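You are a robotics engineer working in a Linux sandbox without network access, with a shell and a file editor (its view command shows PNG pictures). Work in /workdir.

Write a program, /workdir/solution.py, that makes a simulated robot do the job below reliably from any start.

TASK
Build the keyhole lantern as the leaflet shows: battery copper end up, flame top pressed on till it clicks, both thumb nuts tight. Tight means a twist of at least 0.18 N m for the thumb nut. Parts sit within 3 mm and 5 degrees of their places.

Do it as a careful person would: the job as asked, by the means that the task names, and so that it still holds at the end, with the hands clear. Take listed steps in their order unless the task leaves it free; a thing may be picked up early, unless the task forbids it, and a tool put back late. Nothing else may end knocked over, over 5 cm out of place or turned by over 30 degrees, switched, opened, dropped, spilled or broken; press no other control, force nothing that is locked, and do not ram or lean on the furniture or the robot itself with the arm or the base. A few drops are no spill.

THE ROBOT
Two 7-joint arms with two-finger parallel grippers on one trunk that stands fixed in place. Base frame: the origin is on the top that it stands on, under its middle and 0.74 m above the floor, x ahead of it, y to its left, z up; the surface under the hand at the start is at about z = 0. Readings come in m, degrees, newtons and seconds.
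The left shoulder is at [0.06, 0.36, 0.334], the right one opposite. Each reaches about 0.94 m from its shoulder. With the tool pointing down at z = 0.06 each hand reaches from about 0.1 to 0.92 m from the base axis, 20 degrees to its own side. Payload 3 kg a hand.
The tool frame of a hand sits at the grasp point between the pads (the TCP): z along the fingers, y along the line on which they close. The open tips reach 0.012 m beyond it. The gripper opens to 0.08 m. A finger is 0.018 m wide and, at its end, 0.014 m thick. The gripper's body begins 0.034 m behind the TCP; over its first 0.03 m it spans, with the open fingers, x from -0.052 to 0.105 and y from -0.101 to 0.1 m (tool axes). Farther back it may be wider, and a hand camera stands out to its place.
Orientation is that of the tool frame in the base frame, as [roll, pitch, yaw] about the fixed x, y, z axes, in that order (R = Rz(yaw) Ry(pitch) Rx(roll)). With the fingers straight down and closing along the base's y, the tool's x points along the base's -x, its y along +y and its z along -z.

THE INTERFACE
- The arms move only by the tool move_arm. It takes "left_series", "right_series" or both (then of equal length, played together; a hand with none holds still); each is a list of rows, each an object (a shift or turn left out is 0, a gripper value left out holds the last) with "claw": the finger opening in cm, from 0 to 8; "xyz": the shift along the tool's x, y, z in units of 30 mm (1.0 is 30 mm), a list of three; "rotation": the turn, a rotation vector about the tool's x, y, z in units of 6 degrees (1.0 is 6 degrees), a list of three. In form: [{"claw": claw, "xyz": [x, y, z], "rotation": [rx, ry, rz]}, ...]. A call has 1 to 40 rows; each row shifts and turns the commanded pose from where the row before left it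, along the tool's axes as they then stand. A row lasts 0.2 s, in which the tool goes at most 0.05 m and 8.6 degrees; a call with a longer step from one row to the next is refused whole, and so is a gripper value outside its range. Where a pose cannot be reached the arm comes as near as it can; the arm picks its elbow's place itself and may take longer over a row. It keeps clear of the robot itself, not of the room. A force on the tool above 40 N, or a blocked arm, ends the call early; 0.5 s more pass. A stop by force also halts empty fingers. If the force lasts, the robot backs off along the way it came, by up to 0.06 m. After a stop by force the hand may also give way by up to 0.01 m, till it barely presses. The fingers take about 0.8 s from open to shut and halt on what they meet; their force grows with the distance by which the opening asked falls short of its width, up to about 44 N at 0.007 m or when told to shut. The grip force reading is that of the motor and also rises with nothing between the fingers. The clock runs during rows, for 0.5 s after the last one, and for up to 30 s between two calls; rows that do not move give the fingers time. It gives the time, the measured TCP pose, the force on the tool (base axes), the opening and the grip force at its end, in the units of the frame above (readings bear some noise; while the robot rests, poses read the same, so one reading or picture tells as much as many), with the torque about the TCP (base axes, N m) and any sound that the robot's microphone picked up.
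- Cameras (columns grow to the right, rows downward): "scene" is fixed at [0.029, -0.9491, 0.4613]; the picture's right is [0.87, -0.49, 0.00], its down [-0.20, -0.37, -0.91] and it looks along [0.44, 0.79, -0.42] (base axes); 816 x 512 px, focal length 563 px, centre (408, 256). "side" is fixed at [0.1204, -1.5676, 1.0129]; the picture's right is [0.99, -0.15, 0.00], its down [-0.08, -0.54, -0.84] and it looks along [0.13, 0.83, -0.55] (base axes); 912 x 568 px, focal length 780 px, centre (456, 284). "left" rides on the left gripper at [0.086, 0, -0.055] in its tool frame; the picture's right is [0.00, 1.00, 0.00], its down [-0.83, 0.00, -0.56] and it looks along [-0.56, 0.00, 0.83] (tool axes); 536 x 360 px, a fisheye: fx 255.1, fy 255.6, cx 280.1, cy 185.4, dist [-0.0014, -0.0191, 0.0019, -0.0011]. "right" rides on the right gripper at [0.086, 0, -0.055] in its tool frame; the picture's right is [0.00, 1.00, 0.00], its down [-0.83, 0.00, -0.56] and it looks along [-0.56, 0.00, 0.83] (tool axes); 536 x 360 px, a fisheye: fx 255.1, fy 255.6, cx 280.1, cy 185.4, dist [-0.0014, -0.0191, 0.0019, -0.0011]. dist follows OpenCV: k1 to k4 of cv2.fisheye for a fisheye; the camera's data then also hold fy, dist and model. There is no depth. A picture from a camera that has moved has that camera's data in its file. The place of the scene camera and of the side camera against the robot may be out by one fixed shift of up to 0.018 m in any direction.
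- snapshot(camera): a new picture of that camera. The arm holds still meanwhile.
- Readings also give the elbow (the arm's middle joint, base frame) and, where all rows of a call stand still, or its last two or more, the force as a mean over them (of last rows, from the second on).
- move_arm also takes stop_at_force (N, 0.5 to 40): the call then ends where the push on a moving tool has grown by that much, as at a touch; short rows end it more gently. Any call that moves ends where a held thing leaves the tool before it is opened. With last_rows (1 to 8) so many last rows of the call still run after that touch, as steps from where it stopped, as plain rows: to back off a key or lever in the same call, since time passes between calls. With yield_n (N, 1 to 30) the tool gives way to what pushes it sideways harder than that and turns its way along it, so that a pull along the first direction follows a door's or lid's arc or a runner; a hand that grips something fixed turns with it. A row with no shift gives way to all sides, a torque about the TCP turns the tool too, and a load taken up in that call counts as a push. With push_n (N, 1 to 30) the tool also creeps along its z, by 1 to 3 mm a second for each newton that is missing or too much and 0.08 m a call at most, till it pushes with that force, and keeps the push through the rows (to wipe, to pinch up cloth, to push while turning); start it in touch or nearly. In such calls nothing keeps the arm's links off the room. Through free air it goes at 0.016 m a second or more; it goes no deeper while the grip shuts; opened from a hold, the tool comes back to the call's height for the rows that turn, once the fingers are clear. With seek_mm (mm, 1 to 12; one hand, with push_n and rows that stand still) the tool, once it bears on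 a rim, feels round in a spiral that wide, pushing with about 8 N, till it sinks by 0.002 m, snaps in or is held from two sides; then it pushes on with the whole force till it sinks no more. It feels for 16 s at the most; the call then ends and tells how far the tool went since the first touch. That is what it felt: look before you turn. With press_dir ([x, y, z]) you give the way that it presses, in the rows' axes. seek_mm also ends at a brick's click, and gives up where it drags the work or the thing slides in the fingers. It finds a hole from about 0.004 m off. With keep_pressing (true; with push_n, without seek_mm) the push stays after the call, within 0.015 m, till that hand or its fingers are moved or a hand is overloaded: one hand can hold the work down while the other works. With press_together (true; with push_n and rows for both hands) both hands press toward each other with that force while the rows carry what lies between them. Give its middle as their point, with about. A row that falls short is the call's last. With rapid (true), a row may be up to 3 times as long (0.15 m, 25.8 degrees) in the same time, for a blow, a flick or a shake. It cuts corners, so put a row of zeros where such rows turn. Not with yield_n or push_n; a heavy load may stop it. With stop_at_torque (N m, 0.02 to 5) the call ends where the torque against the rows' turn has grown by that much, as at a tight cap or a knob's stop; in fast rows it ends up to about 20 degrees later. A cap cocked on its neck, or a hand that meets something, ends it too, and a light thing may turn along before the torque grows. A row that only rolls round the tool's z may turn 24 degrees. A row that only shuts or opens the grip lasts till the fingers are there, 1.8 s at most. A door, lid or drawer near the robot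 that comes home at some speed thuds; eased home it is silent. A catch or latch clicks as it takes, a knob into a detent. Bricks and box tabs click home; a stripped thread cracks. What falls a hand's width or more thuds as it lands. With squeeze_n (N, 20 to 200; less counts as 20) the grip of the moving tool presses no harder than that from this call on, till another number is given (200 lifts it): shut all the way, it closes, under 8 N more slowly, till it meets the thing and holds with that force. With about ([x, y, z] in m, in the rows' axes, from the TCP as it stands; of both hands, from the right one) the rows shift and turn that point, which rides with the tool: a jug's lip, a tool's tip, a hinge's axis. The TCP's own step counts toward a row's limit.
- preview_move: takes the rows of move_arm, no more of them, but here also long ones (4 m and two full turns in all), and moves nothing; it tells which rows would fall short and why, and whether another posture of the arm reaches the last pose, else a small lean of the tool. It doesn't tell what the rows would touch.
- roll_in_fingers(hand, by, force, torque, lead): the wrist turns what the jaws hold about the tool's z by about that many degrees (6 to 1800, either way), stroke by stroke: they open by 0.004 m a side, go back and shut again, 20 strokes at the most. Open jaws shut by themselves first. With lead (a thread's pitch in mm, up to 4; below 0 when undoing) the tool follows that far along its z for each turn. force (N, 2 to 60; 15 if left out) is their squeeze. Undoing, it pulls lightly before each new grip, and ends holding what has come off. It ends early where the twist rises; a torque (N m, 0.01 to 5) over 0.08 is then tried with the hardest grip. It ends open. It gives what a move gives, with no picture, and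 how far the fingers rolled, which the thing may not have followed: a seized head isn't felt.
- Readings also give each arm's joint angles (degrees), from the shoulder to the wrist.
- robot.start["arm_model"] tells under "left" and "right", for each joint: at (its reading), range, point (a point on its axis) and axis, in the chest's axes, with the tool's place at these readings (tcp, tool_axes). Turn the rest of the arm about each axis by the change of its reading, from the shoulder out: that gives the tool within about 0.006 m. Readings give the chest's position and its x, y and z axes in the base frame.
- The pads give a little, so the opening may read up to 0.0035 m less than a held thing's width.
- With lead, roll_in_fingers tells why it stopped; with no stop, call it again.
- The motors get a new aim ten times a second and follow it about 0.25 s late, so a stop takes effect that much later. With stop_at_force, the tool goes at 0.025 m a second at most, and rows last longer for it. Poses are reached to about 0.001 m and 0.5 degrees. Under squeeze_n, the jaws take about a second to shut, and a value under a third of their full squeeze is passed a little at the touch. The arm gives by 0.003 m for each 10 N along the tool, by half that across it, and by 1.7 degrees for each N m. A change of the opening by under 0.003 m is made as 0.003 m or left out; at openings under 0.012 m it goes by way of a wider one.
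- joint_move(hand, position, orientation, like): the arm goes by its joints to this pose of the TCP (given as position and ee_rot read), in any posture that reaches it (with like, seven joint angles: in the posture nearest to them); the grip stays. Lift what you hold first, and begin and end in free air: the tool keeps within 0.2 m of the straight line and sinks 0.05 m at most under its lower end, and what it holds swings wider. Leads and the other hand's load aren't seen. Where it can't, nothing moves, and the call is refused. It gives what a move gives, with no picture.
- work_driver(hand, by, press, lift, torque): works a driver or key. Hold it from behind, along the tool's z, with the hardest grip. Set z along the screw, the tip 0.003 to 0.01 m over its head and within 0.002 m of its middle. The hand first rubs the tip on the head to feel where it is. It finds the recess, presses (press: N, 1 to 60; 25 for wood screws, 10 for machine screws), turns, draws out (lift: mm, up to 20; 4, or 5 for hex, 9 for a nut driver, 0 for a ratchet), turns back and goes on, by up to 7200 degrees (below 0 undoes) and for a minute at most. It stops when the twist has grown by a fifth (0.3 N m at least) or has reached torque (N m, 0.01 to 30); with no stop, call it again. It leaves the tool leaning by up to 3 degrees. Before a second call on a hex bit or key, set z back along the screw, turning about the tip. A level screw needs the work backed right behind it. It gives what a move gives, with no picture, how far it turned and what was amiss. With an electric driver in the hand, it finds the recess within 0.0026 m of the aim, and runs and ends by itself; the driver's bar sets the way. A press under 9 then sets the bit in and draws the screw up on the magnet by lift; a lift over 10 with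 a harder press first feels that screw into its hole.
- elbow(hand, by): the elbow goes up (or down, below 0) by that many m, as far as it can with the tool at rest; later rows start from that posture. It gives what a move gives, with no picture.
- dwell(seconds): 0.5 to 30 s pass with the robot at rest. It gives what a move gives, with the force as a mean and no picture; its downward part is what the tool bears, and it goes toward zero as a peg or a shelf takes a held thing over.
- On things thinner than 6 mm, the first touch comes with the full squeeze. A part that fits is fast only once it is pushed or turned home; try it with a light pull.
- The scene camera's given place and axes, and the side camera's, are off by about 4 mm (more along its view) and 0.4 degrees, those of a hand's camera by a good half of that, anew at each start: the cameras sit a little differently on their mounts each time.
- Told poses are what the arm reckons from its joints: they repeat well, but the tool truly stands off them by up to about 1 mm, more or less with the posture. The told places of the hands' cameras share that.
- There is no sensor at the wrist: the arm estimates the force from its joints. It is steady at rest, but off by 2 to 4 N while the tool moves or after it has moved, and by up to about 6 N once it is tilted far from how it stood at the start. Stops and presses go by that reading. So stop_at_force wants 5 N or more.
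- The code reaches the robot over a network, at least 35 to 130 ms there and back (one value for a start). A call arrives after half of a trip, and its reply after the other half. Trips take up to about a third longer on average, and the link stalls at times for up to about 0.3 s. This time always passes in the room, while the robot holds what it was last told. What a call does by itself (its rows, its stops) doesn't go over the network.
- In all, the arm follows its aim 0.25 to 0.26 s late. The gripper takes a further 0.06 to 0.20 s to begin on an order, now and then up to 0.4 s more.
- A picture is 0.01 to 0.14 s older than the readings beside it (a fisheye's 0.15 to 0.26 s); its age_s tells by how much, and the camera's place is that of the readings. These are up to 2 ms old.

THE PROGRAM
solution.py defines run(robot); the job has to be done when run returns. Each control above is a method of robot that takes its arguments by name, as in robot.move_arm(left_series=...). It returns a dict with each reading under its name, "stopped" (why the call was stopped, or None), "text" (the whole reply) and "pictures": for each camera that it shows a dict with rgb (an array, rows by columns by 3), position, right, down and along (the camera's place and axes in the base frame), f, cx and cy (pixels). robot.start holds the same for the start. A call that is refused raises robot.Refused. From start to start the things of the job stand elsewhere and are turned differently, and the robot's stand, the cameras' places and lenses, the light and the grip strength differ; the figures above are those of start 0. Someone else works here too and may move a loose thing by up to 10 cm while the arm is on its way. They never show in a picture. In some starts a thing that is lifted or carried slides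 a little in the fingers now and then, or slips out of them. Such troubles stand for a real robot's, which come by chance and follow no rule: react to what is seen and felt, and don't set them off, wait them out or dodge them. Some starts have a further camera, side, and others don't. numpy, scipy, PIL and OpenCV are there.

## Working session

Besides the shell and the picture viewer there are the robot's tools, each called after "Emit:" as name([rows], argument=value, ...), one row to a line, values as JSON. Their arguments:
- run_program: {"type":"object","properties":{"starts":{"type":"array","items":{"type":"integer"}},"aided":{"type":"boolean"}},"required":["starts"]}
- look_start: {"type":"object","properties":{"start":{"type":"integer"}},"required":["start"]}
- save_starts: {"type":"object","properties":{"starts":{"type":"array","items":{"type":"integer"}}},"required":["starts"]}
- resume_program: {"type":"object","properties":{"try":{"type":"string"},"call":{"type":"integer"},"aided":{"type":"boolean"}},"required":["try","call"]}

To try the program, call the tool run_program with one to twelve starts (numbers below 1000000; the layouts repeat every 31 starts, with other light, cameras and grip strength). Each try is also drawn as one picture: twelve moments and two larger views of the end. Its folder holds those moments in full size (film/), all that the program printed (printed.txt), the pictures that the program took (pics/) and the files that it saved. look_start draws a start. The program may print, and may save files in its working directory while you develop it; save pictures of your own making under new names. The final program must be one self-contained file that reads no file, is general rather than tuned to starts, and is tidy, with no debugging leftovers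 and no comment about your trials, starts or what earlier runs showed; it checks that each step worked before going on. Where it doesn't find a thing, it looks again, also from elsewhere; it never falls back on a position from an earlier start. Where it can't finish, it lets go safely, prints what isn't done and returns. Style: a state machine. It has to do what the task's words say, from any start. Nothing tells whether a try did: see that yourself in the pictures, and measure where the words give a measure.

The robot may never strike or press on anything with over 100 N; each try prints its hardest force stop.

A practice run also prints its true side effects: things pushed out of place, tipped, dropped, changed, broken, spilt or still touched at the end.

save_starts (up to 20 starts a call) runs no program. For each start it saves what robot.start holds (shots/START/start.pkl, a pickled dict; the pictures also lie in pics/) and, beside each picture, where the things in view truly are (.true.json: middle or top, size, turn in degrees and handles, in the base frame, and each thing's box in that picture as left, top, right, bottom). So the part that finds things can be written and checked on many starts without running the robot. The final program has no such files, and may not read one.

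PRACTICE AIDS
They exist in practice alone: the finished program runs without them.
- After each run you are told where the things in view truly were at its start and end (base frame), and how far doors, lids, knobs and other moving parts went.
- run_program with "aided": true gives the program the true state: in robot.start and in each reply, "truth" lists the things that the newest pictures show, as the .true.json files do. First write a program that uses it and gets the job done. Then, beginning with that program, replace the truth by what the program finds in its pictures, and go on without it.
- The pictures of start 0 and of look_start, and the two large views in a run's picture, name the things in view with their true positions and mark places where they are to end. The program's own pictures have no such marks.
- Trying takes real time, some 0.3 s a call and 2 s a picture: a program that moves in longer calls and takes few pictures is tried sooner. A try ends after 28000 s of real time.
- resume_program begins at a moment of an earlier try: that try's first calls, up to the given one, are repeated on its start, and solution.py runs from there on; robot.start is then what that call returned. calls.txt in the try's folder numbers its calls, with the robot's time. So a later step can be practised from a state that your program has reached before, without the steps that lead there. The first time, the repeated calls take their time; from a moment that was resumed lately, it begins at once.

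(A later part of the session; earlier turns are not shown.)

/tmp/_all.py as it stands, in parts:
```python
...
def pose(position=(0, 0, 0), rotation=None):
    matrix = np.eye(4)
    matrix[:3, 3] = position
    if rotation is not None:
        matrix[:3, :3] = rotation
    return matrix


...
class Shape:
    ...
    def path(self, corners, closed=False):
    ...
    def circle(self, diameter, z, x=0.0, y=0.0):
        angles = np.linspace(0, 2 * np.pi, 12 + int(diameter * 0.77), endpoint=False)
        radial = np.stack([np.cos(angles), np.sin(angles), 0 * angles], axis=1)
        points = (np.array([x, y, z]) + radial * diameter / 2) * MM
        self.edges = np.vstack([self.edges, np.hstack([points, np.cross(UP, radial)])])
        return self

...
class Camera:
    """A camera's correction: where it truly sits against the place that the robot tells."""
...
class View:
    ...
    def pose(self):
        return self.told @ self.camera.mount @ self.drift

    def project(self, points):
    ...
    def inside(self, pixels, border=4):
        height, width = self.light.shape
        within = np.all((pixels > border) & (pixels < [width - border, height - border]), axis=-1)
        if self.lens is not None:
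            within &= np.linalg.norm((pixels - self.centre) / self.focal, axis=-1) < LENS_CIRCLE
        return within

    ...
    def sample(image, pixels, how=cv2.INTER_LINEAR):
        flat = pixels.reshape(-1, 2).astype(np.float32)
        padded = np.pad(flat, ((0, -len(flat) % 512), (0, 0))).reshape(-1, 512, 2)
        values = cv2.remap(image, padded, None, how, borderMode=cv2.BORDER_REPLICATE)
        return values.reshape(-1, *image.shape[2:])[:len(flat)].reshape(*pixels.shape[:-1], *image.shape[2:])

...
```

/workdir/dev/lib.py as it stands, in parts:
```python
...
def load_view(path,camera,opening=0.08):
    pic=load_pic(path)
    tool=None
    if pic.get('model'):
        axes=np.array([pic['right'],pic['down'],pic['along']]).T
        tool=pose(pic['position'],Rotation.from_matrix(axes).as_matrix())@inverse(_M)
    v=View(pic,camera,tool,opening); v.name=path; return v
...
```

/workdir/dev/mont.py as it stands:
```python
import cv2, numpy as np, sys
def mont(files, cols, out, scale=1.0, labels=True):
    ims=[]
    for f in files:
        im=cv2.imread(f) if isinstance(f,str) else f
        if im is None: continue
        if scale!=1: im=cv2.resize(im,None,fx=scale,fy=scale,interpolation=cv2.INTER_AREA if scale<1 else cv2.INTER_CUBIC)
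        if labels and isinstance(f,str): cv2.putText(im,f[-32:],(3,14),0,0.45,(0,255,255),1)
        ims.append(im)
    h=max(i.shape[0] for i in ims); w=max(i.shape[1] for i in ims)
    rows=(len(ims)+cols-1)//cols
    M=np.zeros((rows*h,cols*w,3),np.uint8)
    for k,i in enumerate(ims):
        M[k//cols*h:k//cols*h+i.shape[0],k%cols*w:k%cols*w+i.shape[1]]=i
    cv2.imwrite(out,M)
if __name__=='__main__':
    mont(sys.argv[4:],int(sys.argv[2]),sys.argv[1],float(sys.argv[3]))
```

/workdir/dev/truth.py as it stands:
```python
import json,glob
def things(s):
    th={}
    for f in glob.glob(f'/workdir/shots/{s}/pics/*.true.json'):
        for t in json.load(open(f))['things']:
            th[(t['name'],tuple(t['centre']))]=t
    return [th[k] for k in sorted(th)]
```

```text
start 5: the program ran to its end; ended at 54 s after 37 calls; force stops 0; side effects: none; picture: runs/007_start5/film.png
truly, at the start (base frame, m): grooved post middle [0.361, 0.365, 0.084], turned -96.0 degrees; lantern panel middle [0.323, 0.23, 0.072], turned -96.0 degrees; grooved post middle [0.441, 0.357, 0.084], turned -96.0 degrees; lantern panel middle [0.365, 0.225, 0.072], turned -96.0 degrees; grooved post middle [0.355, 0.306, 0.084], turned -96.0 degrees; lantern panel middle [0.407, 0.221, 0.072], turned -96.0 degrees; grooved post middle [0.434, 0.297, 0.084], turned -96.0 degrees; lantern panel middle [0.448, 0.216, 0.072], turned -96.0 degrees; candle dish middle [0.055, -0.126, 0.008], turned 129.0 degrees; candle body middle [0.453, -0.363, 0.021], turned 73.0 degrees; battery middle [0.185, -0.141, 0.025], turned -59.0 degrees; amber tube middle [0.201, -0.438, 0.049], turned 146.0 degrees; lantern roof middle [0.417, -0.213, 0.015], turned -83.0 degrees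; lantern handle middle [0.433, 0.031, 0.027], turned -95.0 degrees; flame top middle [0.293, -0.311, 0.02], turned 95.0 degrees; thumb nut middle [0.276, -0.154, 0.009], turned 36.0 degrees
truly, at the end (base frame, m): grooved post middle [0.361, 0.365, 0.084], turned -96.0 degrees; lantern panel middle [0.323, 0.23, 0.072], turned -96.0 degrees; grooved post middle [0.441, 0.357, 0.084], turned -96.0 degrees; lantern panel middle [0.365, 0.225, 0.072], turned -96.0 degrees; grooved post middle [0.355, 0.306, 0.084], turned -96.0 degrees; lantern panel middle [0.407, 0.221, 0.072], turned -96.0 degrees; grooved post middle [0.434, 0.297, 0.084], turned -96.0 degrees; lantern panel middle [0.448, 0.216, 0.072], turned -96.0 degrees; candle dish middle [0.055, -0.126, 0.008], turned 129.0 degrees; candle body middle [0.453, -0.363, 0.021], turned 73.0 degrees; battery middle [0.185, -0.141, 0.025], turned -59.0 degrees; amber tube middle [0.201, -0.438, 0.049], turned 146.0 degrees; lantern roof middle [0.417, -0.213, 0.015], turned -83.0 degrees; lantern handle middle [0.433, 0.031, 0.027], turned -95.0 degrees; flame top middle [0.293, -0.311, 0.02], turned 95.0 degrees; thumb nut middle [0.276, -0.154, 0.009], turned 36.0 degrees
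left True [-66. -38.  -0. 137.   0.  81. -46.] got [ 2.  0. -1. -0. -1.  0.  1.] err [ 1.  -0.2 -0.2  0.2  0.   0.3] 2.8 None
right True [-66. -38.   0. 137.  -0.  81. -46.] got [-1. -0.  1.  0.  1. -0. -1.] err [ 1.  -0.2 -0.2 -0.  -0.1 -0.3] 2.7 None
time_s: 8.9
left_position: [0.1999, 0.6798, 0.4501]
left_ee_rot: [-179.8, -0.1, -160.3]
left_ft_force: [-1.7, -0.2, -0.7]
left_ft_torque: [0.03, -0.12, -0.09]
left_width: 0.08
left_finger_force: 0.2
left_joint angles: [-64.5, -38.2, -1.4, 136.8, -0.9, 81.6, -45.7]
left_elbow: [0.002, 0.2431, 0.633]
right_position: [0.199, -0.6798, 0.4502]
right_ee_rot: [-180.0, 0.1, 160.3]
right_ft_force: [0.2, -0.3, 0.0]
right_ft_torque: [0.14, 0.0, 0.01]
right_width: 0.08
right_finger_force: 0.0
right_joint angles: [-67.7, -38.4, 0.9, 137.0, 0.7, 81.3, -47.4]
right_elbow: [0.0112, -0.238, 0.633]
chest position: [0.0, -0.0001, 0.334]
chest axes: [[1.0, -0.0001, 0.0], [0.0001, 1.0, 0.0], [0.0, 0.0, 1.0]]
left True [-24.  -9.   0. 130.  -2.  89.  -3.] got [-0.  0.  0. -0. -0.  0.  0.] err [-0.8 -0.9  0.3 -0.3  0.2 -0.2] 2.1 None
left True [-55. -34.  -2. 152.   5.  87.  12.] got [ 0.  0. -0. -0. -0.  0.  0.] err [-0.2  0.5 -0.2  0.1  0.3 -0.2] 2.1 None
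left True [ 22. -11.   2. 129. -12.  89. -23.] got [-1.  0.  1. -0.  0. -0. -0.] err [-0.3  0.4  0.1  0.2 -0.  -0. ] 3.3 None
left True [ 47. -25.  -3. 146.  11.  87.  22.] got [-1. -0.  1. -0.  0.  0. -0.] err [-0.  -0.1  0.  -0.  -0.   0. ] 2.1 None
left True [ 56.   2.  -1. 116. -24.  81. -47.] got [-3.  0.  3. -0. -0.  0.  0.] err [-0.3  0.1  0.4  0.  -0.   0. ] 2.6 None
left True [-66. -38.  -0. 137.   0.  81. -46.] got [ 2.  0. -1. -0. -1.  0.  1.] err [ 0.1  0.4 -0.1  0.1  0.  -0. ] 4.5 None
right True [-24.  -9.   0. 130.  -2.  89.  -3.] got [-1. -0.  1.  0. -0. -0.  0.] err [ 0.3  0.3 -0.1  0.2 -0.1  0.1] 2.2 None
right True [-55. -34.  -2. 152.   5.  87.  12.] got [ 0.  0. -0.  0.  0. -0.  0.] err [ 0.1 -0.3  0.8 -0.1  0.1  0.3] 1.9 None
right True [ 22. -11.   2. 129. -12.  89. -23.] got [-1.  0.  1. -0.  0. -0. -0.] err [-0.3  0.2 -0.2  0.1  0.1 -0. ] 3.2 None
right True [ 48. -25.  -3. 146.  11.  87.  22.] got [-1. -0.  1.  0.  0. -0. -0.] err [ 0.5 -0.   0.2  0.1 -0.4  0. ] 2.1 None
right True [ 56.   2.  -1. 116. -24.  81. -47.] got [-3. -0.  3.  0. -0.  0.  0.] err [-0.5  0.3 -0.   0.   0.1 -0.1] 2.6 None
right True [-66. -38.   0. 137.  -0.  81. -46.] got [-1.  0.  1. -0.  1.  0. -1.] err [ 0.2 -0.2 -0.2 -0.2 -0.   0.1] 4.5 None

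start 6: the program ran to its end; ended at 53 s after 37 calls; force stops 0; side effects: none; picture: runs/007_start6/film.png
truly, at the start (base frame, m): grooved post middle [0.392, 0.371, 0.084], turned -95.0 degrees; lantern panel middle [0.357, 0.234, 0.072], turned -95.0 degrees; grooved post middle [0.471, 0.364, 0.084], turned -95.0 degrees; lantern panel middle [0.398, 0.231, 0.072], turned -95.0 degrees; grooved post middle [0.386, 0.311, 0.084], turned -95.0 degrees; lantern panel middle [0.44, 0.227, 0.072], turned -95.0 degrees; grooved post middle [0.466, 0.304, 0.084], turned -95.0 degrees; lantern panel middle [0.482, 0.223, 0.072], turned -95.0 degrees; candle dish middle [0.161, 0.069, 0.008], turned 37.0 degrees; candle body middle [0.147, -0.244, 0.021], turned 149.0 degrees; battery middle [0.336, -0.227, 0.025], turned 105.0 degrees; amber tube middle [0.135, -0.02, 0.049], turned -90.0 degrees; lantern roof middle [0.462, -0.413, 0.015], turned 37.0 degrees; lantern handle middle [0.452, -0.042, 0.027], turned 96.0 degrees; flame top middle [0.208, -0.203, 0.02], turned -1.0 degrees; thumb nut middle [0.293, -0.333, 0.009], turned -82.0 degrees
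truly, at the end (base frame, m): grooved post middle [0.392, 0.371, 0.084], turned -95.0 degrees; lantern panel middle [0.357, 0.234, 0.072], turned -95.0 degrees; grooved post middle [0.471, 0.364, 0.084], turned -95.0 degrees; lantern panel middle [0.398, 0.231, 0.072], turned -95.0 degrees; grooved post middle [0.386, 0.311, 0.084], turned -95.0 degrees; lantern panel middle [0.44, 0.227, 0.072], turned -95.0 degrees; grooved post middle [0.466, 0.304, 0.084], turned -95.0 degrees; lantern panel middle [0.482, 0.223, 0.072], turned -95.0 degrees; candle dish middle [0.161, 0.069, 0.008], turned 37.0 degrees; candle body middle [0.147, -0.244, 0.021], turned 149.0 degrees; battery middle [0.336, -0.227, 0.025], turned 105.0 degrees; amber tube middle [0.135, -0.02, 0.049], turned -90.0 degrees; lantern roof middle [0.462, -0.413, 0.015], turned 37.0 degrees; lantern handle middle [0.452, -0.042, 0.027], turned 96.0 degrees; flame top middle [0.208, -0.203, 0.02], turned -1.0 degrees; thumb nut middle [0.293, -0.333, 0.009], turned -82.0 degrees
left True [-66. -38.   0. 137.  -0.  81. -46.] got [-2.  0.  1. -0.  1.  0. -1.] err [ 0.7  0.2  0.4  0.3 -0.1  0.1] 3.2 None
right True [-66. -38.   0. 137.  -0.  81. -46.] got [-2.  0.  1. -0.  1.  0. -1.] err [ 0.3  0.2  0.2 -0.1  0.  -0.1] 2.8 None
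time_s: 8.6
left_position: [0.1998, 0.68, 0.4496]
left_ee_rot: [-179.8, 0.0, -160.2]
left_ft_force: [1.6, -0.3, -1.5]
left_ft_torque: [0.01, 0.3, 0.03]
left_width: 0.0799
left_finger_force: 0.0
left_joint angles: [-68.5, -38.1, 1.5, 136.8, 1.1, 81.5, -47.6]
left_elbow: [0.0139, 0.238, 0.6331]
right_position: [0.1998, -0.6797, 0.4498]
right_ee_rot: [179.9, 0.0, 160.1]
right_ft_force: [-0.1, 0.1, -1.5]
right_ft_torque: [0.2, 0.12, 0.0]
right_width: 0.0799
right_finger_force: 0.0
right_joint angles: [-68.2, -38.2, 1.3, 136.9, 0.9, 81.4, -47.4]
right_elbow: [0.0131, -0.2379, 0.633]
chest position: [0.0003, -0.0001, 0.3341]
chest axes: [[1.0, -0.0001, 0.0], [0.0001, 1.0, 0.0], [0.0, 0.0, 1.0]]
left True [-24.  -9.   0. 130.  -2.  89.  -3.] got [ 0.  0. -0.  0.  0. -0.  0.] err [-0.6 -0.6  0.4 -0.1 -0.1 -0. ] 2.3 None
left True [-55. -34.  -2. 152.   5.  87.  12.] got [ 1.  0. -0.  0. -0. -0.  0.] err [ 0.  -0.2  0.1 -0.2 -0.1 -0.1] 1.8 None
left True [ 22. -11.   2. 129. -12.  89. -23.] got [-1.  0.  1. -0.  0. -0. -0.] err [-0.5  0.2 -0.1 -0.2  0.  -0.1] 3.2 None
left True [ 48. -25.  -3. 146.  11.  87.  22.] got [-1. -0.  1. -0.  0.  0. -0.] err [ 0.6 -0.3 -0.1 -0.  -0.1 -0.1] 2.0 None
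left True [ 56.   2.  -1. 116. -24.  81. -47.] got [-4.  0.  4. -0.  0.  0.  0.] err [-0.   0.1 -0.   0.2 -0.  -0.1] 2.5 None
left True [-66. -38.   0. 137.  -0.  81. -46.] got [-2. -0.  2. -0.  1. -0. -1.] err [ 0.  -0.1 -0.1 -0.1  0.  -0. ] 4.5 None
right True [-24.  -9.   0. 130.  -2.  89.  -3.] got [-1.  0.  1. -0.  0. -0. -0.] err [-0.2  0.5  0.  -0.  -0.1 -0.3] 2.3 None
right True [-55. -34.  -2. 152.   5.  87.  12.] got [ 0.  0. -0. -0. -0. -0.  0.] err [-0.3 -0.7  0.   0.  -0.1  0.2] 2.0 None
right True [ 22. -11.   2. 129. -12.  89. -23.] got [-1.  0.  1. -0. -0. -0.  0.] err [-0.5  0.4 -0.1  0.4  0.1 -0. ] 3.1 None
right True [ 48. -25.  -3. 146.  11.  87.  22.] got [-1.  0.  1. -0.  0. -0. -0.] err [-0.3  0.2 -0.   0.1 -0.1  0.2] 2.0 None
right True [ 56.   2.  -1. 116. -24.  81. -47.] got [-3. -0.  3.  0. -0. -0.  0.] err [-0.1  0.   0.4  0.   0.   0.1] 2.6 None
right True [-66. -38.   0. 137.  -0.  81. -46.] got [-2. -0.  1.  0.  1. -0. -1.] err [ 0.1  0.4 -0.1  0.2 -0.  -0.1] 4.5 None

start 7: the program ran to its end; ended at 51 s after 37 calls; force stops 0; side effects: none; picture: runs/007_start7/film.png
truly, at the start (base frame, m): grooved post middle [0.437, 0.512, 0.084], turned -98.0 degrees; lantern panel middle [0.395, 0.378, 0.072], turned -98.0 degrees; grooved post middle [0.516, 0.501, 0.084], turned -98.0 degrees; lantern panel middle [0.436, 0.372, 0.072], turned -98.0 degrees; grooved post middle [0.429, 0.453, 0.084], turned -98.0 degrees; lantern panel middle [0.478, 0.366, 0.072], turned -98.0 degrees; grooved post middle [0.508, 0.442, 0.084], turned -98.0 degrees; lantern panel middle [0.52, 0.36, 0.072], turned -98.0 degrees; candle dish middle [0.178, 0.039, 0.008], turned 168.0 degrees; candle body middle [0.221,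 -0.254, 0.021], turned -97.0 degrees; battery middle [0.46, -0.207, 0.025], turned 158.0 degrees; amber tube middle [0.287, -0.028, 0.049], turned -102.0 degrees; lantern roof middle [0.456, -0.073, 0.015], turned -96.0 degrees; lantern handle middle [0.491, 0.165, 0.027], turned -121.0 degrees; flame top middle [0.108, -0.034, 0.02], turned 176.0 degrees; thumb nut middle [0.3, -0.158, 0.009], turned -149.0 degrees
truly, at the end (base frame, m): grooved post middle [0.437, 0.512, 0.084], turned -98.0 degrees; lantern panel middle [0.395, 0.378, 0.072], turned -98.0 degrees; grooved post middle [0.516, 0.501, 0.084], turned -98.0 degrees; lantern panel middle [0.436, 0.372, 0.072], turned -98.0 degrees; grooved post middle [0.429, 0.453, 0.084], turned -98.0 degrees; lantern panel middle [0.478, 0.366, 0.072], turned -98.0 degrees; grooved post middle [0.508, 0.442, 0.084], turned -98.0 degrees; lantern panel middle [0.52, 0.36, 0.072], turned -98.0 degrees; candle dish middle [0.178, 0.039, 0.008], turned 168.0 degrees; candle body middle [0.221, -0.254, 0.021], turned -97.0 degrees; battery middle [0.46, -0.207, 0.025], turned 158.0 degrees; amber tube middle [0.287, -0.028, 0.049], turned -102.0 degrees; lantern roof middle [0.456, -0.073, 0.015], turned -96.0 degrees; lantern handle middle [0.491, 0.165, 0.027], turned -121.0 degrees; flame top middle [0.108, -0.034, 0.02], turned 176.0 degrees; thumb nut middle [0.3, -0.158, 0.009], turned -149.0 degrees
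left True [-66. -38.  -0. 137.   0.  81. -46.] got [ 3. -0. -2.  0. -1.  0.  1.] err [ 0.4  0.  -0.1 -0.   0.1  0.1] 2.5 None
right True [-66. -38.   0. 137.  -0.  81. -46.] got [-2. -0.  2.  0.  1. -0. -1.] err [ 0.6 -0.1 -0.3 -0.  -0.2 -0.1] 3.5 None
time_s: 9.2
left_position: [0.1999, 0.6801, 0.45]
left_ee_rot: [-180.0, -0.2, -160.2]
left_ft_force: [0.9, 1.5, 1.7]
left_ft_torque: [-0.11, 0.03, 0.16]
left_width: 0.08
left_finger_force: 0.0
left_joint angles: [-63.5, -38.2, -2.1, 136.8, -1.4, 81.4, -45.1]
left_elbow: [-0.0012, 0.2441, 0.633]
right_position: [0.1994, -0.6799, 0.4503]
right_ee_rot: [180.0, 0.2, 160.1]
right_ft_force: [0.7, -1.1, -0.7]
right_ft_torque: [0.18, -0.21, 0.04]
right_width: 0.08
right_finger_force: 0.2
right_joint angles: [-68.6, -38.4, 1.6, 137.0, 1.1, 81.3, -47.6]
right_elbow: [0.0141, -0.237, 0.6331]
chest position: [0.0, -0.0, 0.3339]
chest axes: [[1.0, 0.0, 0.0], [0.0, 1.0, 0.0], [0.0, 0.0, 1.0]]
left True [-24.  -9.   0. 130.  -2.  89.  -3.] got [ 0. -0. -0.  0. -0. -0.  0.] err [-0.2 -0.2 -0.1 -0.2 -0.2 -0. ] 2.0 None
left True [-55. -34.  -2. 152.   5.  87.  12.] got [ 0. -0. -0.  0. -0. -0.  0.] err [ 0.1  0.3  0.3  0.2 -0.1  0.1] 1.9 None
left True [ 22. -11.   2. 129. -12.  89. -23.] got [-1.  0.  1. -0.  0.  0. -0.] err [ 0.1 -0.2  0.3 -0.   0.3 -0. ] 3.1 None
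left True [ 48. -25.  -3. 146.  11.  87.  22.] got [-1.  0.  1.  0.  0.  0. -1.] err [ 0.3 -0.2  0.6 -0.1 -0.   0.3] 1.9 None
left True [ 56.   2.  -1. 116. -24.  81. -47.] got [-3.  0.  3. -0. -0.  0. -0.] err [0.1 0.1 0.3 0.1 0.1 0.1] 2.5 None
left True [-66. -38.  -0. 137.   0.  81. -46.] got [ 2.  0. -2.  0. -1.  0.  1.] err [ 0.3  0.2  0.3  0.   0.1 -0.1] 4.3 None
right True [-24.  -9.   0. 130.  -2.  89.  -3.] got [-1.  0.  1.  0.  0. -0. -0.] err [-0.4  0.5  0.2  0.1 -0.  -0.2] 2.3 None
right True [-55. -34.  -2. 152.   5.  87.  12.] got [ 0. -0. -0.  0. -0. -0.  0.] err [ 0.3 -0.5 -0.3 -0.  -0.1  0. ] 1.8 None
right True [ 22. -11.   2. 129. -12.  89. -23.] got [-2.  0.  2.  0.  0. -0. -0.] err [-0.5  0.8  0.2  0.2  0.2 -0.2] 3.0 None
right True [ 48. -25.  -3. 146.  11.  87.  22.] got [-1. -0.  1.  0.  0.  0. -0.] err [ 0.1 -0.1 -0.3  0.2 -0.2  0. ] 1.9 None
right True [ 56.   2.  -1. 116. -24.  81. -47.] got [-3. -0.  3. -0.  0. -0.  0.] err [-0.3 -0.3 -0.3  0.  -0.2  0.2] 2.5 None
right True [-66. -38.   0. 137.  -0.  81. -46.] got [-2.  0.  2. -0.  1.  0. -1.] err [ 0.1  0.2 -0.2 -0.2  0.1  0. ] 4.4 None

start 8: the program crashed; ended at 49 s after 36 calls; force stops 0; side effects: none; picture: runs/007_start8/film.png
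truly, at the start (base frame, m): grooved post middle [0.358, 0.276, 0.084], turned -85.0 degrees; lantern panel middle [0.348, 0.135, 0.072], turned -85.0 degrees; grooved post middle [0.437, 0.284, 0.084], turned -85.0 degrees; lantern panel middle [0.39, 0.139, 0.072], turned -85.0 degrees; grooved post middle [0.363, 0.216, 0.084], turned -85.0 degrees; lantern panel middle [0.431, 0.143, 0.072], turned -85.0 degrees; grooved post middle [0.443, 0.224, 0.084], turned -85.0 degrees; lantern panel middle [0.473, 0.147, 0.072], turned -85.0 degrees; candle dish middle [0.179, -0.21, 0.008], turned 115.0 degrees; candle body middle [0.29, -0.309, 0.021], turned -168.0 degrees; battery middle [0.208, -0.463, 0.025], turned 149.0 degrees; amber tube middle [0.484, -0.408, 0.049], turned 18.0 degrees; lantern roof middle [0.415, -0.262, 0.015], turned -89.0 degrees; lantern handle middle [0.399, -0.031, 0.027], turned -83.0 degrees; flame top middle [0.282, -0.392, 0.02], turned -107.0 degrees; thumb nut middle [0.462, -0.125, 0.009], turned -59.0 degrees
truly, at the end (base frame, m): grooved post middle [0.358, 0.276, 0.084], turned -85.0 degrees; lantern panel middle [0.348, 0.135, 0.072], turned -85.0 degrees; grooved post middle [0.437, 0.284, 0.084], turned -85.0 degrees; lantern panel middle [0.39, 0.139, 0.072], turned -85.0 degrees; grooved post middle [0.363, 0.216, 0.084], turned -85.0 degrees; lantern panel middle [0.431, 0.143, 0.072], turned -85.0 degrees; grooved post middle [0.443, 0.224, 0.084], turned -85.0 degrees; lantern panel middle [0.473, 0.147, 0.072], turned -85.0 degrees; candle dish middle [0.179, -0.21, 0.008], turned 115.0 degrees; candle body middle [0.29, -0.309, 0.021], turned -168.0 degrees; battery middle [0.208, -0.463, 0.025], turned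 149.0 degrees; amber tube middle [0.484, -0.408, 0.049], turned 18.0 degrees; lantern roof middle [0.415, -0.262, 0.015], turned -89.0 degrees; lantern handle middle [0.399, -0.031, 0.027], turned -83.0 degrees; flame top middle [0.282, -0.392, 0.02], turned -107.0 degrees; thumb nut middle [0.462, -0.125, 0.009], turned -59.0 degrees
3  0.1] 2.0 None
left True [-55. -34.  -2. 152.   5.  87.  12.] got [ 0.  0. -1. -0. -0.  0.  0.] err [ 0.4  0.4  0.   0.3  0.2 -0. ] 1.9 None
left True [ 22. -11.   2. 129. -12.  89. -23.] got [-1.  0.  1. -0. -0.  0. -0.] err [-0.2  0.1 -0.2 -0.3  0.2  0. ] 3.2 None
left True [ 48. -25.  -3. 146.  11.  87.  22.] got [-1. -0.  1.  0.  0. -0. -0.] err [-0.4 -0.1 -0.2 -0.  -0.2  0. ] 2.1 None
left True [ 56.   2.  -1. 116. -24.  81. -47.] got [-3.  0.  3. -0. -0.  0. -0.] err [ 0.3  0.3  0.2 -0.   0.1  0.2] 2.6 None
left True [-66. -38.   0. 137.  -0.  81. -46.] got [ 2. -0. -2.  0. -1. -0.  1.] err [-0.2  0.   0.1 -0.2 -0.1  0.1] 4.4 None
right True [-24.  -9.   0. 130.  -2.  89.  -3.] got [ 1.  0. -1. -0. -0.  0.  0.] err [ 0.1  0.4 -0.   0.2  0.2  0.2] 2.2 None
right True [-55. -34.  -2. 152.   5.  87.  12.] got [ 0.  0. -0. -0. -0.  0.  0.] err [-0.3 -0.7 -0.3  0.   0.1 -0.1] 1.9 None
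right True [ 22. -11.   2. 129. -12.  89. -23.] got [-1. -0.  1.  0.  0. -0. -0.] err [-0.2  0.1  0.1  0.1 -0.1  0.1] 3.2 None
right True [ 48. -25.  -3. 146.  11.  87.  22.] got [-1. -0.  1.  0.  0. -0. -0.] err [ 0.   0.4 -0.1 -0.1 -0.1 -0.1] 2.0 None
right True [ 56.   2.  -1. 116. -24.  81. -47.] got [-3.  0.  3. -0. -0.  0.  0.] err [ 0.2  0.4  0.1 -0.1  0.2 -0.1] 2.6 None
Traceback (most recent call last):
  File "solution.py", line 700, in run
    park(a)
    ~~~~^^^
  File "solution.py", line 690, in park
    go(a, shift(0.20, 0.68 * s, 0.45) @ hand_down(20 * s))
    ~~^^^^^^^^^^^^^^^^^^^^^^^^^^^^^^^^^^^^^^^^^^^^^^^^^^^^
  File "solution.py", line 686, in go
    a.swing(T, q)
    ~~~~~~~^^^^^^
  File "solution.py", line 664, in swing
    self.link.call('joint_move', hand=self.side, position=target[:3, 3].tolist(), like=np.asarray(like).tolist(),
    ~~~~~~~~~~~~~~^^^^^^^^^^^^^^^^^^^^^^^^^^^^^^^^^^^^^^^^^^^^^^^^^^^^^^^^^^^^^^^^^^^^^^^^^^^^^^^^^^^^^^^^^^^^^^^
  File "solution.py", line 608, in call
    raise Trouble(f'{control} was refused: {refusal}') from None
<run_path>.Trouble: joint_move was refused: it found no way there; nothing moved

start 9: the program ran to its end; ended at 53 s after 37 calls; force stops 0; side effects: none; picture: runs/007_start9/film.png
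truly, at the start (base frame, m): grooved post middle [0.432, 0.535, 0.084], turned -94.0 degrees; lantern panel middle [0.4, 0.398, 0.072], turned -94.0 degrees; grooved post middle [0.512, 0.53, 0.084], turned -94.0 degrees; lantern panel middle [0.442, 0.395, 0.072], turned -94.0 degrees; grooved post middle [0.428, 0.475, 0.084], turned -94.0 degrees; lantern panel middle [0.483, 0.392, 0.072], turned -94.0 degrees; grooved post middle [0.508, 0.47, 0.084], turned -94.0 degrees; lantern panel middle [0.525, 0.39, 0.072], turned -94.0 degrees; candle dish middle [0.099, 0.15, 0.008], turned 56.0 degrees; candle body middle [0.252, -0.272, 0.021], turned -149.0 degrees; battery middle [0.219, 0.038, 0.025], turned 91.0 degrees; amber tube middle [0.095, -0.003, 0.049], turned -106.0 degrees; lantern roof middle [0.427, -0.117, 0.015], turned -93.0 degrees; lantern handle middle [0.497, 0.16, 0.027], turned -94.0 degrees; flame top middle [0.29, -0.101, 0.02], turned 106.0 degrees; thumb nut middle [0.279, 0.025, 0.009], turned -137.0 degrees
truly, at the end (base frame, m): grooved post middle [0.432, 0.535, 0.084], turned -94.0 degrees; lantern panel middle [0.4, 0.398, 0.072], turned -94.0 degrees; grooved post middle [0.512, 0.53, 0.084], turned -94.0 degrees; lantern panel middle [0.442, 0.395, 0.072], turned -94.0 degrees; grooved post middle [0.428, 0.475, 0.084], turned -94.0 degrees; lantern panel middle [0.483, 0.392, 0.072], turned -94.0 degrees; grooved post middle [0.508, 0.47, 0.084], turned -94.0 degrees; lantern panel middle [0.525, 0.39, 0.072], turned -94.0 degrees; candle dish middle [0.099, 0.15, 0.008], turned 56.0 degrees; candle body middle [0.252, -0.272, 0.021], turned -149.0 degrees; battery middle [0.219, 0.038, 0.025], turned 91.0 degrees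; amber tube middle [0.095, -0.003, 0.049], turned -106.0 degrees; lantern roof middle [0.427, -0.117, 0.015], turned -93.0 degrees; lantern handle middle [0.497, 0.16, 0.027], turned -94.0 degrees; flame top middle [0.29, -0.101, 0.02], turned 106.0 degrees; thumb nut middle [0.279, 0.025, 0.009], turned -137.0 degrees
left True [-66. -38.   0. 137.  -0.  81. -46.] got [-2. -0.  1.  0.  1. -0. -1.] err [ 0.9 -0.  -0.5  0.1 -0.3  0.1] 2.5 None
right True [-66. -38.   0. 137.  -0.  81. -46.] got [ 3. -0. -2. -0. -1.  0.  1.] err [ 1.  -0.1  0.2 -0.2 -0.1  0.2] 3.5 None
time_s: 8.6
left_position: [0.1993, 0.6798, 0.4502]
left_ee_rot: [-180.0, 0.2, -160.2]
left_ft_force: [-0.5, 2.9, -0.7]
left_ft_torque: [-0.22, 0.08, -0.08]
left_width: 0.0799
left_finger_force: 0.0
left_joint angles: [-68.0, -38.4, 1.1, 137.0, 0.8, 81.3, -47.4]
left_elbow: [0.012, 0.2371, 0.633]
right_position: [0.199, -0.6797, 0.4498]
right_ee_rot: [179.8, 0.1, 159.8]
right_ft_force: [1.4, -0.2, 0.4]
right_ft_torque: [0.11, 0.19, 0.05]
right_width: 0.0799
right_finger_force: 0.0
right_joint angles: [-63.8, -38.3, -2.1, 136.9, -1.1, 81.4, -45.1]
right_elbow: [-0.001, -0.244, 0.633]
chest position: [0.0, -0.0001, 0.334]
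chest axes: [[1.0, -0.0001, 0.0], [0.0001, 1.0, 0.0], [0.0, 0.0, 1.0]]
left True [-24.  -9.   0. 130.  -2.  89.  -3.] got [-0. -0.  0.  0.  0. -0.  0.] err [-0.1 -0.1 -0.4  0.1 -0.2 -0.2] 2.8 None
left True [-55. -34.  -2. 152.   5.  87.  12.] got [ 0.  0. -0. -0. -0.  0.  0.] err [ 0.4 -0.   0.4 -0.2  0.2  0. ] 2.6 None
left True [ 22. -11.   2. 129. -12.  89. -23.] got [-1.  0.  1. -0.  0.  0.  0.] err [-0.5 -0.3 -0.2 -0.   0.1 -0.1] 3.0 None
left True [ 48. -25.  -3. 146.  11.  87.  22.] got [-1. -0.  1.  0.  0. -0. -0.] err [ 0.2  0.1  0.2 -0.1 -0.3 -0. ] 2.0 None
left True [ 56.   2.  -1. 116. -24.  81. -47.] got [-3.  0.  3. -0.  0.  0. -0.] err [-0.2  0.2 -0.6  0.3 -0.1  0. ] 2.5 None
left True [-66. -38.   0. 137.  -0.  81. -46.] got [-2. -0.  1.  0.  1. -0. -1.] err [ 0.  -0.6 -0.4  0.1 -0.3 -0.1] 4.5 None
right True [-24.  -9.   0. 130.  -2.  89.  -3.] got [ 0.  0. -0. -0.  0.  0.  0.] err [ 0.2  0.2 -0.1 -0.1  0.2  0.1] 2.1 None
right True [-55. -34.  -2. 152.   5.  87.  12.] got [ 0. -0. -0. -0. -0.  0.  0.] err [ 0.1 -0.4 -0.4 -0.1  0.   0.2] 1.8 None
right True [ 22. -11.   2. 129. -12.  89. -23.] got [-1.  0.  1. -0.  0.  0. -0.] err [-0.3  0.1  0.1 -0.   0.2 -0.1] 3.2 None
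right True [ 48. -25.  -3. 146.  11.  87.  22.] got [-1. -0.  1.  0.  0.  0. -0.] err [ 0.5  0.3  0.   0.2 -0.2  0.2] 2.0 None
right True [ 56.   2.  -1. 116. -24.  81. -47.] got [-3. -0.  4.  0. -0.  0.  0.] err [-0.6  0.1  0.1  0.2  0.2 -0.2] 2.7 None
right True [-66. -38.   0. 137.  -0.  81. -46.] got [ 3. -0. -2.  0. -1. -0.  1.] err [ 0.2  0.3  0.1  0.1 -0.1  0. ] 4.3 None

start 10: the program ran to its end; ended at 51 s after 37 calls; force stops 0; side effects: none; picture: runs/007_start10/film.png
truly, at the start (base frame, m): grooved post middle [0.358, 0.447, 0.084], turned -83.0 degrees; lantern panel middle [0.351, 0.306, 0.072], turned -83.0 degrees; grooved post middle [0.438, 0.456, 0.084], turned -83.0 degrees; lantern panel middle [0.393, 0.311, 0.072], turned -83.0 degrees; grooved post middle [0.365, 0.387, 0.084], turned -83.0 degrees; lantern panel middle [0.435, 0.316, 0.072], turned -83.0 degrees; grooved post middle [0.445, 0.396, 0.084], turned -83.0 degrees; lantern panel middle [0.477, 0.32, 0.072], turned -83.0 degrees; candle body middle [0.361, -0.435, 0.021], turned 53.0 degrees; battery middle [0.185, -0.044, 0.025], turned 112.0 degrees; amber tube middle [0.388, -0.314, 0.049], turned 28.0 degrees; lantern roof middle [0.434, -0.137, 0.015], turned -86.0 degrees; lantern handle middle [0.453, 0.089, 0.027], turned -65.0 degrees; flame top middle [0.261, -0.082, 0.02], turned 97.0 degrees; thumb nut middle [0.21, -0.321, 0.009], turned -98.0 degrees; thumb nut middle [0.122, 0.09, 0.009], turned 46.0 degrees
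truly, at the end (base frame, m): grooved post middle [0.358, 0.447, 0.084], turned -83.0 degrees; lantern panel middle [0.351, 0.306, 0.072], turned -83.0 degrees; grooved post middle [0.438, 0.456, 0.084], turned -83.0 degrees; lantern panel middle [0.393, 0.311, 0.072], turned -83.0 degrees; grooved post middle [0.365, 0.387, 0.084], turned -83.0 degrees; lantern panel middle [0.435, 0.316, 0.072], turned -83.0 degrees; grooved post middle [0.445, 0.396, 0.084], turned -83.0 degrees; lantern panel middle [0.477, 0.32, 0.072], turned -83.0 degrees; candle dish middle [0.034, -0.179, 0.008], turned -1.0 degrees; candle body middle [0.361, -0.435, 0.021], turned 53.0 degrees; battery middle [0.185, -0.044, 0.025], turned 112.0 degrees; amber tube middle [0.388, -0.314, 0.049], turned 28.0 degrees; lantern roof middle [0.434, -0.137, 0.015], turned -86.0 degrees; lantern handle middle [0.453, 0.089, 0.027], turned -65.0 degrees; flame top middle [0.261, -0.082, 0.02], turned 97.0 degrees; thumb nut middle [0.21, -0.321, 0.009], turned -98.0 degrees
left True [-66. -38.  -0. 137.   0.  81. -46.] got [-2. -0.  2.  0.  1. -0. -1.] err [ 0.5 -0.   0.2 -0.  -0.2 -0.1] 2.8 None
right True [-66. -38.   0. 137.  -0.  81. -46.] got [ 3.  0. -2. -0. -1.  0.  1.] err [ 0.3 -0.3  0.2 -0.1  0.1  0. ] 3.0 None
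time_s: 8.4
left_position: [0.2, 0.6798, 0.4497]
left_ee_rot: [179.9, 0.1, -160.0]
left_ft_force: [1.7, 1.8, 0.6]
left_ft_torque: [-0.14, 0.2, -0.08]
left_width: 0.08
left_finger_force: 0.0
left_joint angles: [-68.6, -38.4, 1.6, 137.1, 1.1, 81.1, -47.4]
left_elbow: [0.014, 0.2368, 0.6329]
right_position: [0.1996, -0.6802, 0.4498]
right_ee_rot: [179.9, -0.1, 160.0]
right_ft_force: [1.6, 0.8, 0.3]
right_ft_torque: [-0.09, 0.28, 0.14]
right_width: 0.08
right_finger_force: 0.0
right_joint angles: [-63.7, -38.2, -2.1, 136.8, -1.3, 81.5, -45.2]
right_elbow: [-0.001, -0.244, 0.6329]
chest position: [0.0, 0.0, 0.3343]
chest axes: [[1.0, -0.0001, 0.0], [0.0001, 1.0, 0.0], [0.0, 0.0, 1.0]]
left True [-24.  -9.   0. 130.  -2.  89.  -3.] got [-0. -0.  0. -0. -0.  0. -0.] err [-0.2 -0.2  0.  -0.1 -0.   0.2] 2.3 None
left True [-55. -34.  -2. 152.   5.  87.  12.] got [ 0. -0. -0.  0. -0.  0.  0.] err [ 0.7  0.5 -0.2  0.  -0.1  0.2] 1.9 None
left True [ 22. -11.   2. 129. -12.  89. -23.] got [-2.  0.  2.  0.  0.  0.  0.] err [-0.4 -0.6  0.1 -0.1  0.2 -0.1] 3.1 None
left True [ 48. -25.  -3. 146.  11.  87.  22.] got [-1. -0.  1.  0.  0.  0. -0.] err [ 0.4 -0.5  0.  -0.3 -0.3  0.2] 2.0 None
left True [ 56.   2.  -1. 116. -24.  81. -47.] got [-3.  0.  3. -0.  0.  0. -0.] err [-0.5  0.2  0.3  0.  -0.1  0.3] 2.5 None
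left True [-66. -38.  -0. 137.   0.  81. -46.] got [-2.  0.  2. -0.  1.  0. -1.] err [ 0.1 -0.1  0.3  0.1  0.1  0.1] 4.4 None
right True [-24.  -9.   0. 130.  -2.  89.  -3.] got [ 0. -0. -0.  0. -0. -0.  0.] err [ 0.   0.8 -0.4  0.1 -0.1  0. ] 2.2 None
right True [-55. -34.  -2. 152.   5.  87.  12.] got [ 0. -0. -0.  0. -0. -0.  0.] err [ 0.1 -0.3 -0.1  0.  -0.1  0. ] 2.0 None
right True [ 22. -11.   2. 129. -12.  89. -23.] got [-1. -0.  1. -0. -0.  0. -0.] err [-0.2  0.4 -0.1  0.3  0.1 -0. ] 3.0 None
right True [ 48. -25.  -3. 146.  11.  87.  22.] got [-1. -0.  1.  0.  0. -0. -0.] err [-0.3  0.3  0.3 -0.  -0.2 -0.1] 2.0 None
right True [ 56.   2.  -1. 116. -24.  81. -47.] got [-3.  0.  3. -0.  0.  0. -0.] err [-0.1 -0.2  0.1 -0.3 -0.  -0. ] 2.5 None
right True [-66. -38.   0. 137.  -0.  81. -46.] got [ 2.  0. -2. -0. -1.  0.  1.] err [ 0.5 -0.5  0.  -0.1  0.  -0.2] 4.3 None
```

```bash
cd /workdir
head -c 600 runs/007_start0/printed.txt; head -8 runs/007_start0/calls.txt | cut -c1-200; ls runs/007_start0/film; python3 dev/mont.py view/a.png 2 0.9 runs/007_start0/pics/000_scene.png runs/007_start0/pics/000_side.png $(ls runs/007_start0/film/*.png | sed -n 2,3p)
```

```text
left True [-66. -38.   0. 137.  -0.  81. -46.] got [ 73.  33.   4. -27.  -0.  -7.  59.] err [-2.217e+02 -5.238e+02  2.080e+01 -5.000e-01 -4.000e-01  1.780e+01] 1.4 stopped (left hand): the force on the tool passed its limit at 48 N (the readings are from after the stop); the commanded pose is now the measured one
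right True [-66. -38.  -0. 137.   0.  81. -46.] got [-2. -0.  2.  0.  1. -0. -1.] err [ 0.3 -0.3  0.1  0.2 -0.2 -0.1] 2.8 None
time_s: 7.4
left_position: [0.5875, 0.2628, 0.4291]
left_ee_rot: [179.4, 0.2, -177.9]
left_ft_force: [-0.6, -2.0, 0.1]
left_ft_torque: [0.16, -0.03, 0.17]
lef1 1.6 s move_arm
2 3.2 s move_arm
3 4.6 s joint_move
4 7.4 s joint_move
5 8.4 s joint_move
6 9.5 s dwell
7 9.6 s snapshot
8 12.1 s joint_move
00_0s.png
01_7s.png
02_13s.png
03_19s.png
04_28s.png
05_34s.png
06_34s.png
07_39s.png
08_44s.png
09_50s.png
10_50s.png
11_50s.png
```

View /workdir/view/a.png

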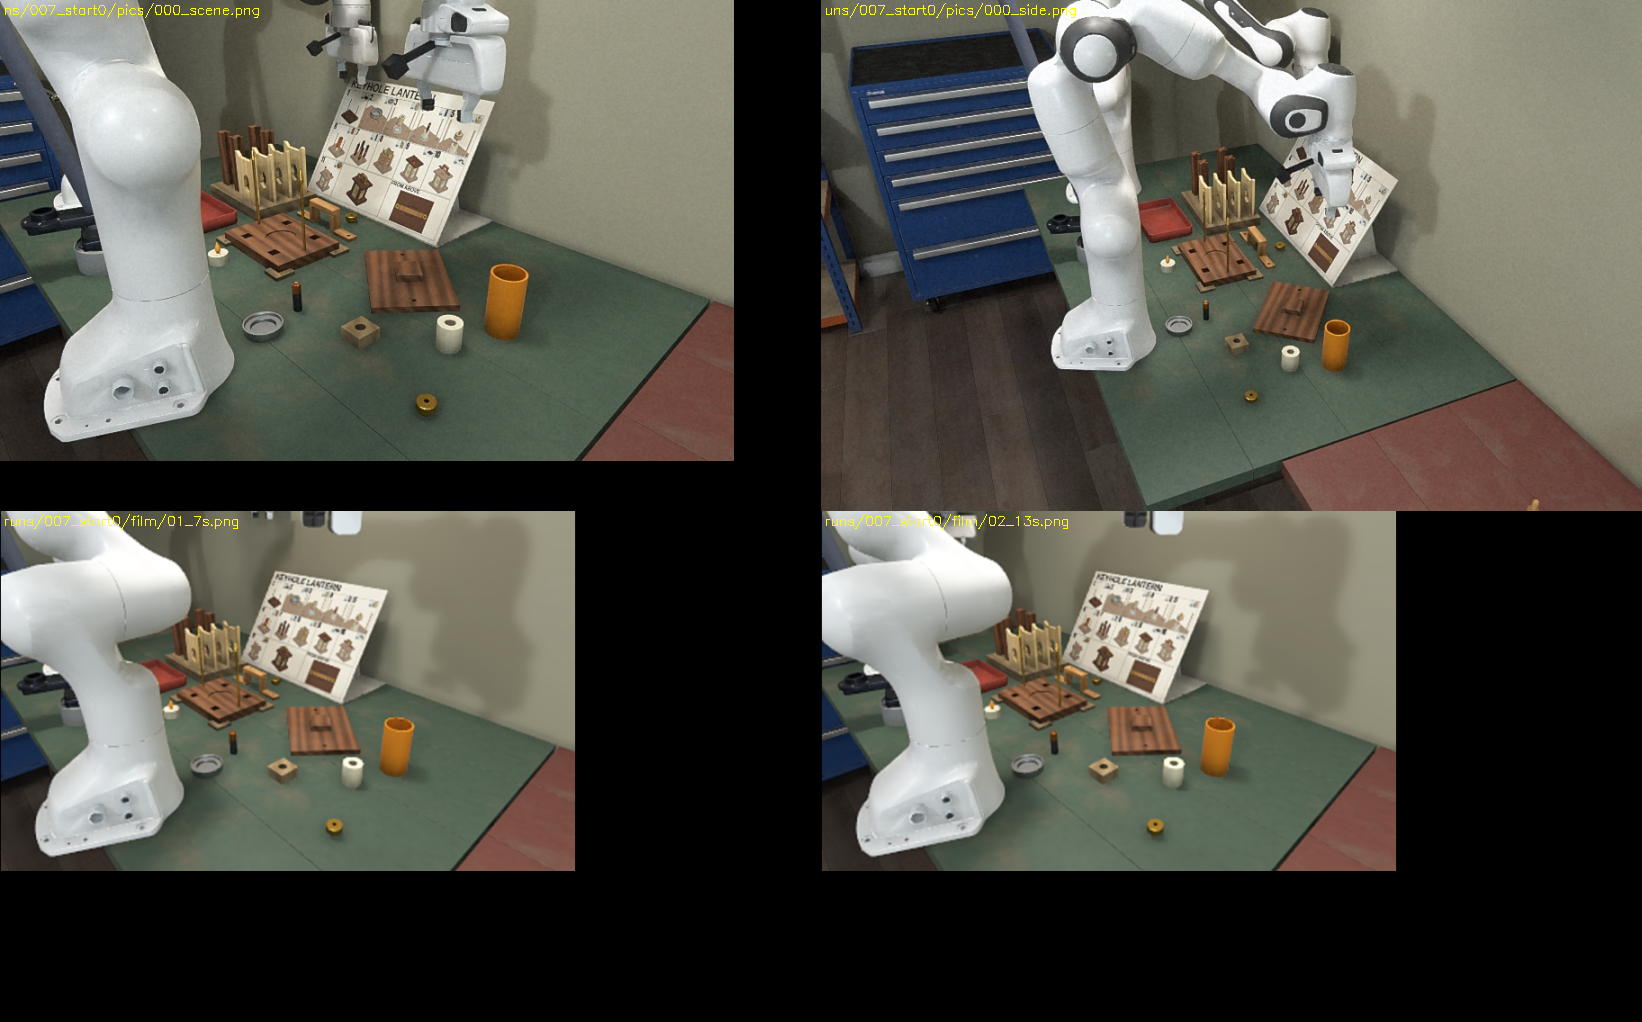

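```bash
cd /workdir && cat > /tmp/z.py <<'E'
import sys; sys.path.insert(0,'dev')
from lib import *
def rect(V,z=0,res=0.002):
    xs=np.arange(0.9,-0.15,-res); ys=np.arange(0.8,-0.8,-res)
    P=np.stack([*np.meshgrid(xs,ys,indexing='ij'),np.full((len(xs),len(ys)),z)],-1)
    best=np.full(P.shape[:2],9.); out=np.zeros(P.shape,np.float32)
    for v in V:
        px=v.project(P); ok=v.inside(px)&(px[...,1]<240)
        d=np.linalg.norm(P-v.pose[:3,3],axis=-1); d[~ok]=10
        m=d<best; best[m]=d[m]; out[m]=v.sample(v.rgb,px)[m]
    im=out[:,:,::-1].astype(np.uint8).copy()
    for g in np.arange(-8,10)/10:
        cv2.line(im,(0,int((0.9-g)/res)),(12,int((0.9-g)/res)),(0,255,255)); cv2.putText(im,f'{g:.1f}',(14,int((0.9-g)/res)+4),0,.4,(0,255,255))
        for h in np.arange(-8,9)/10: cv2.circle(im,(int((0.8-h)/res),int((0.9-g)/res)),1,(255,255,0),-1)
    return im
ims=[]
for s in (0,2,3,6):
    V=[load_view(f,Camera()) for f in sorted(glob.glob(f'runs/007_start{s}/pics/*t.png')) if '000_' not in f]
    ims.append(rect(V))
mont(ims,2,'view/a.png')
E
python3 /tmp/z.py
```

```text
(no output)
```

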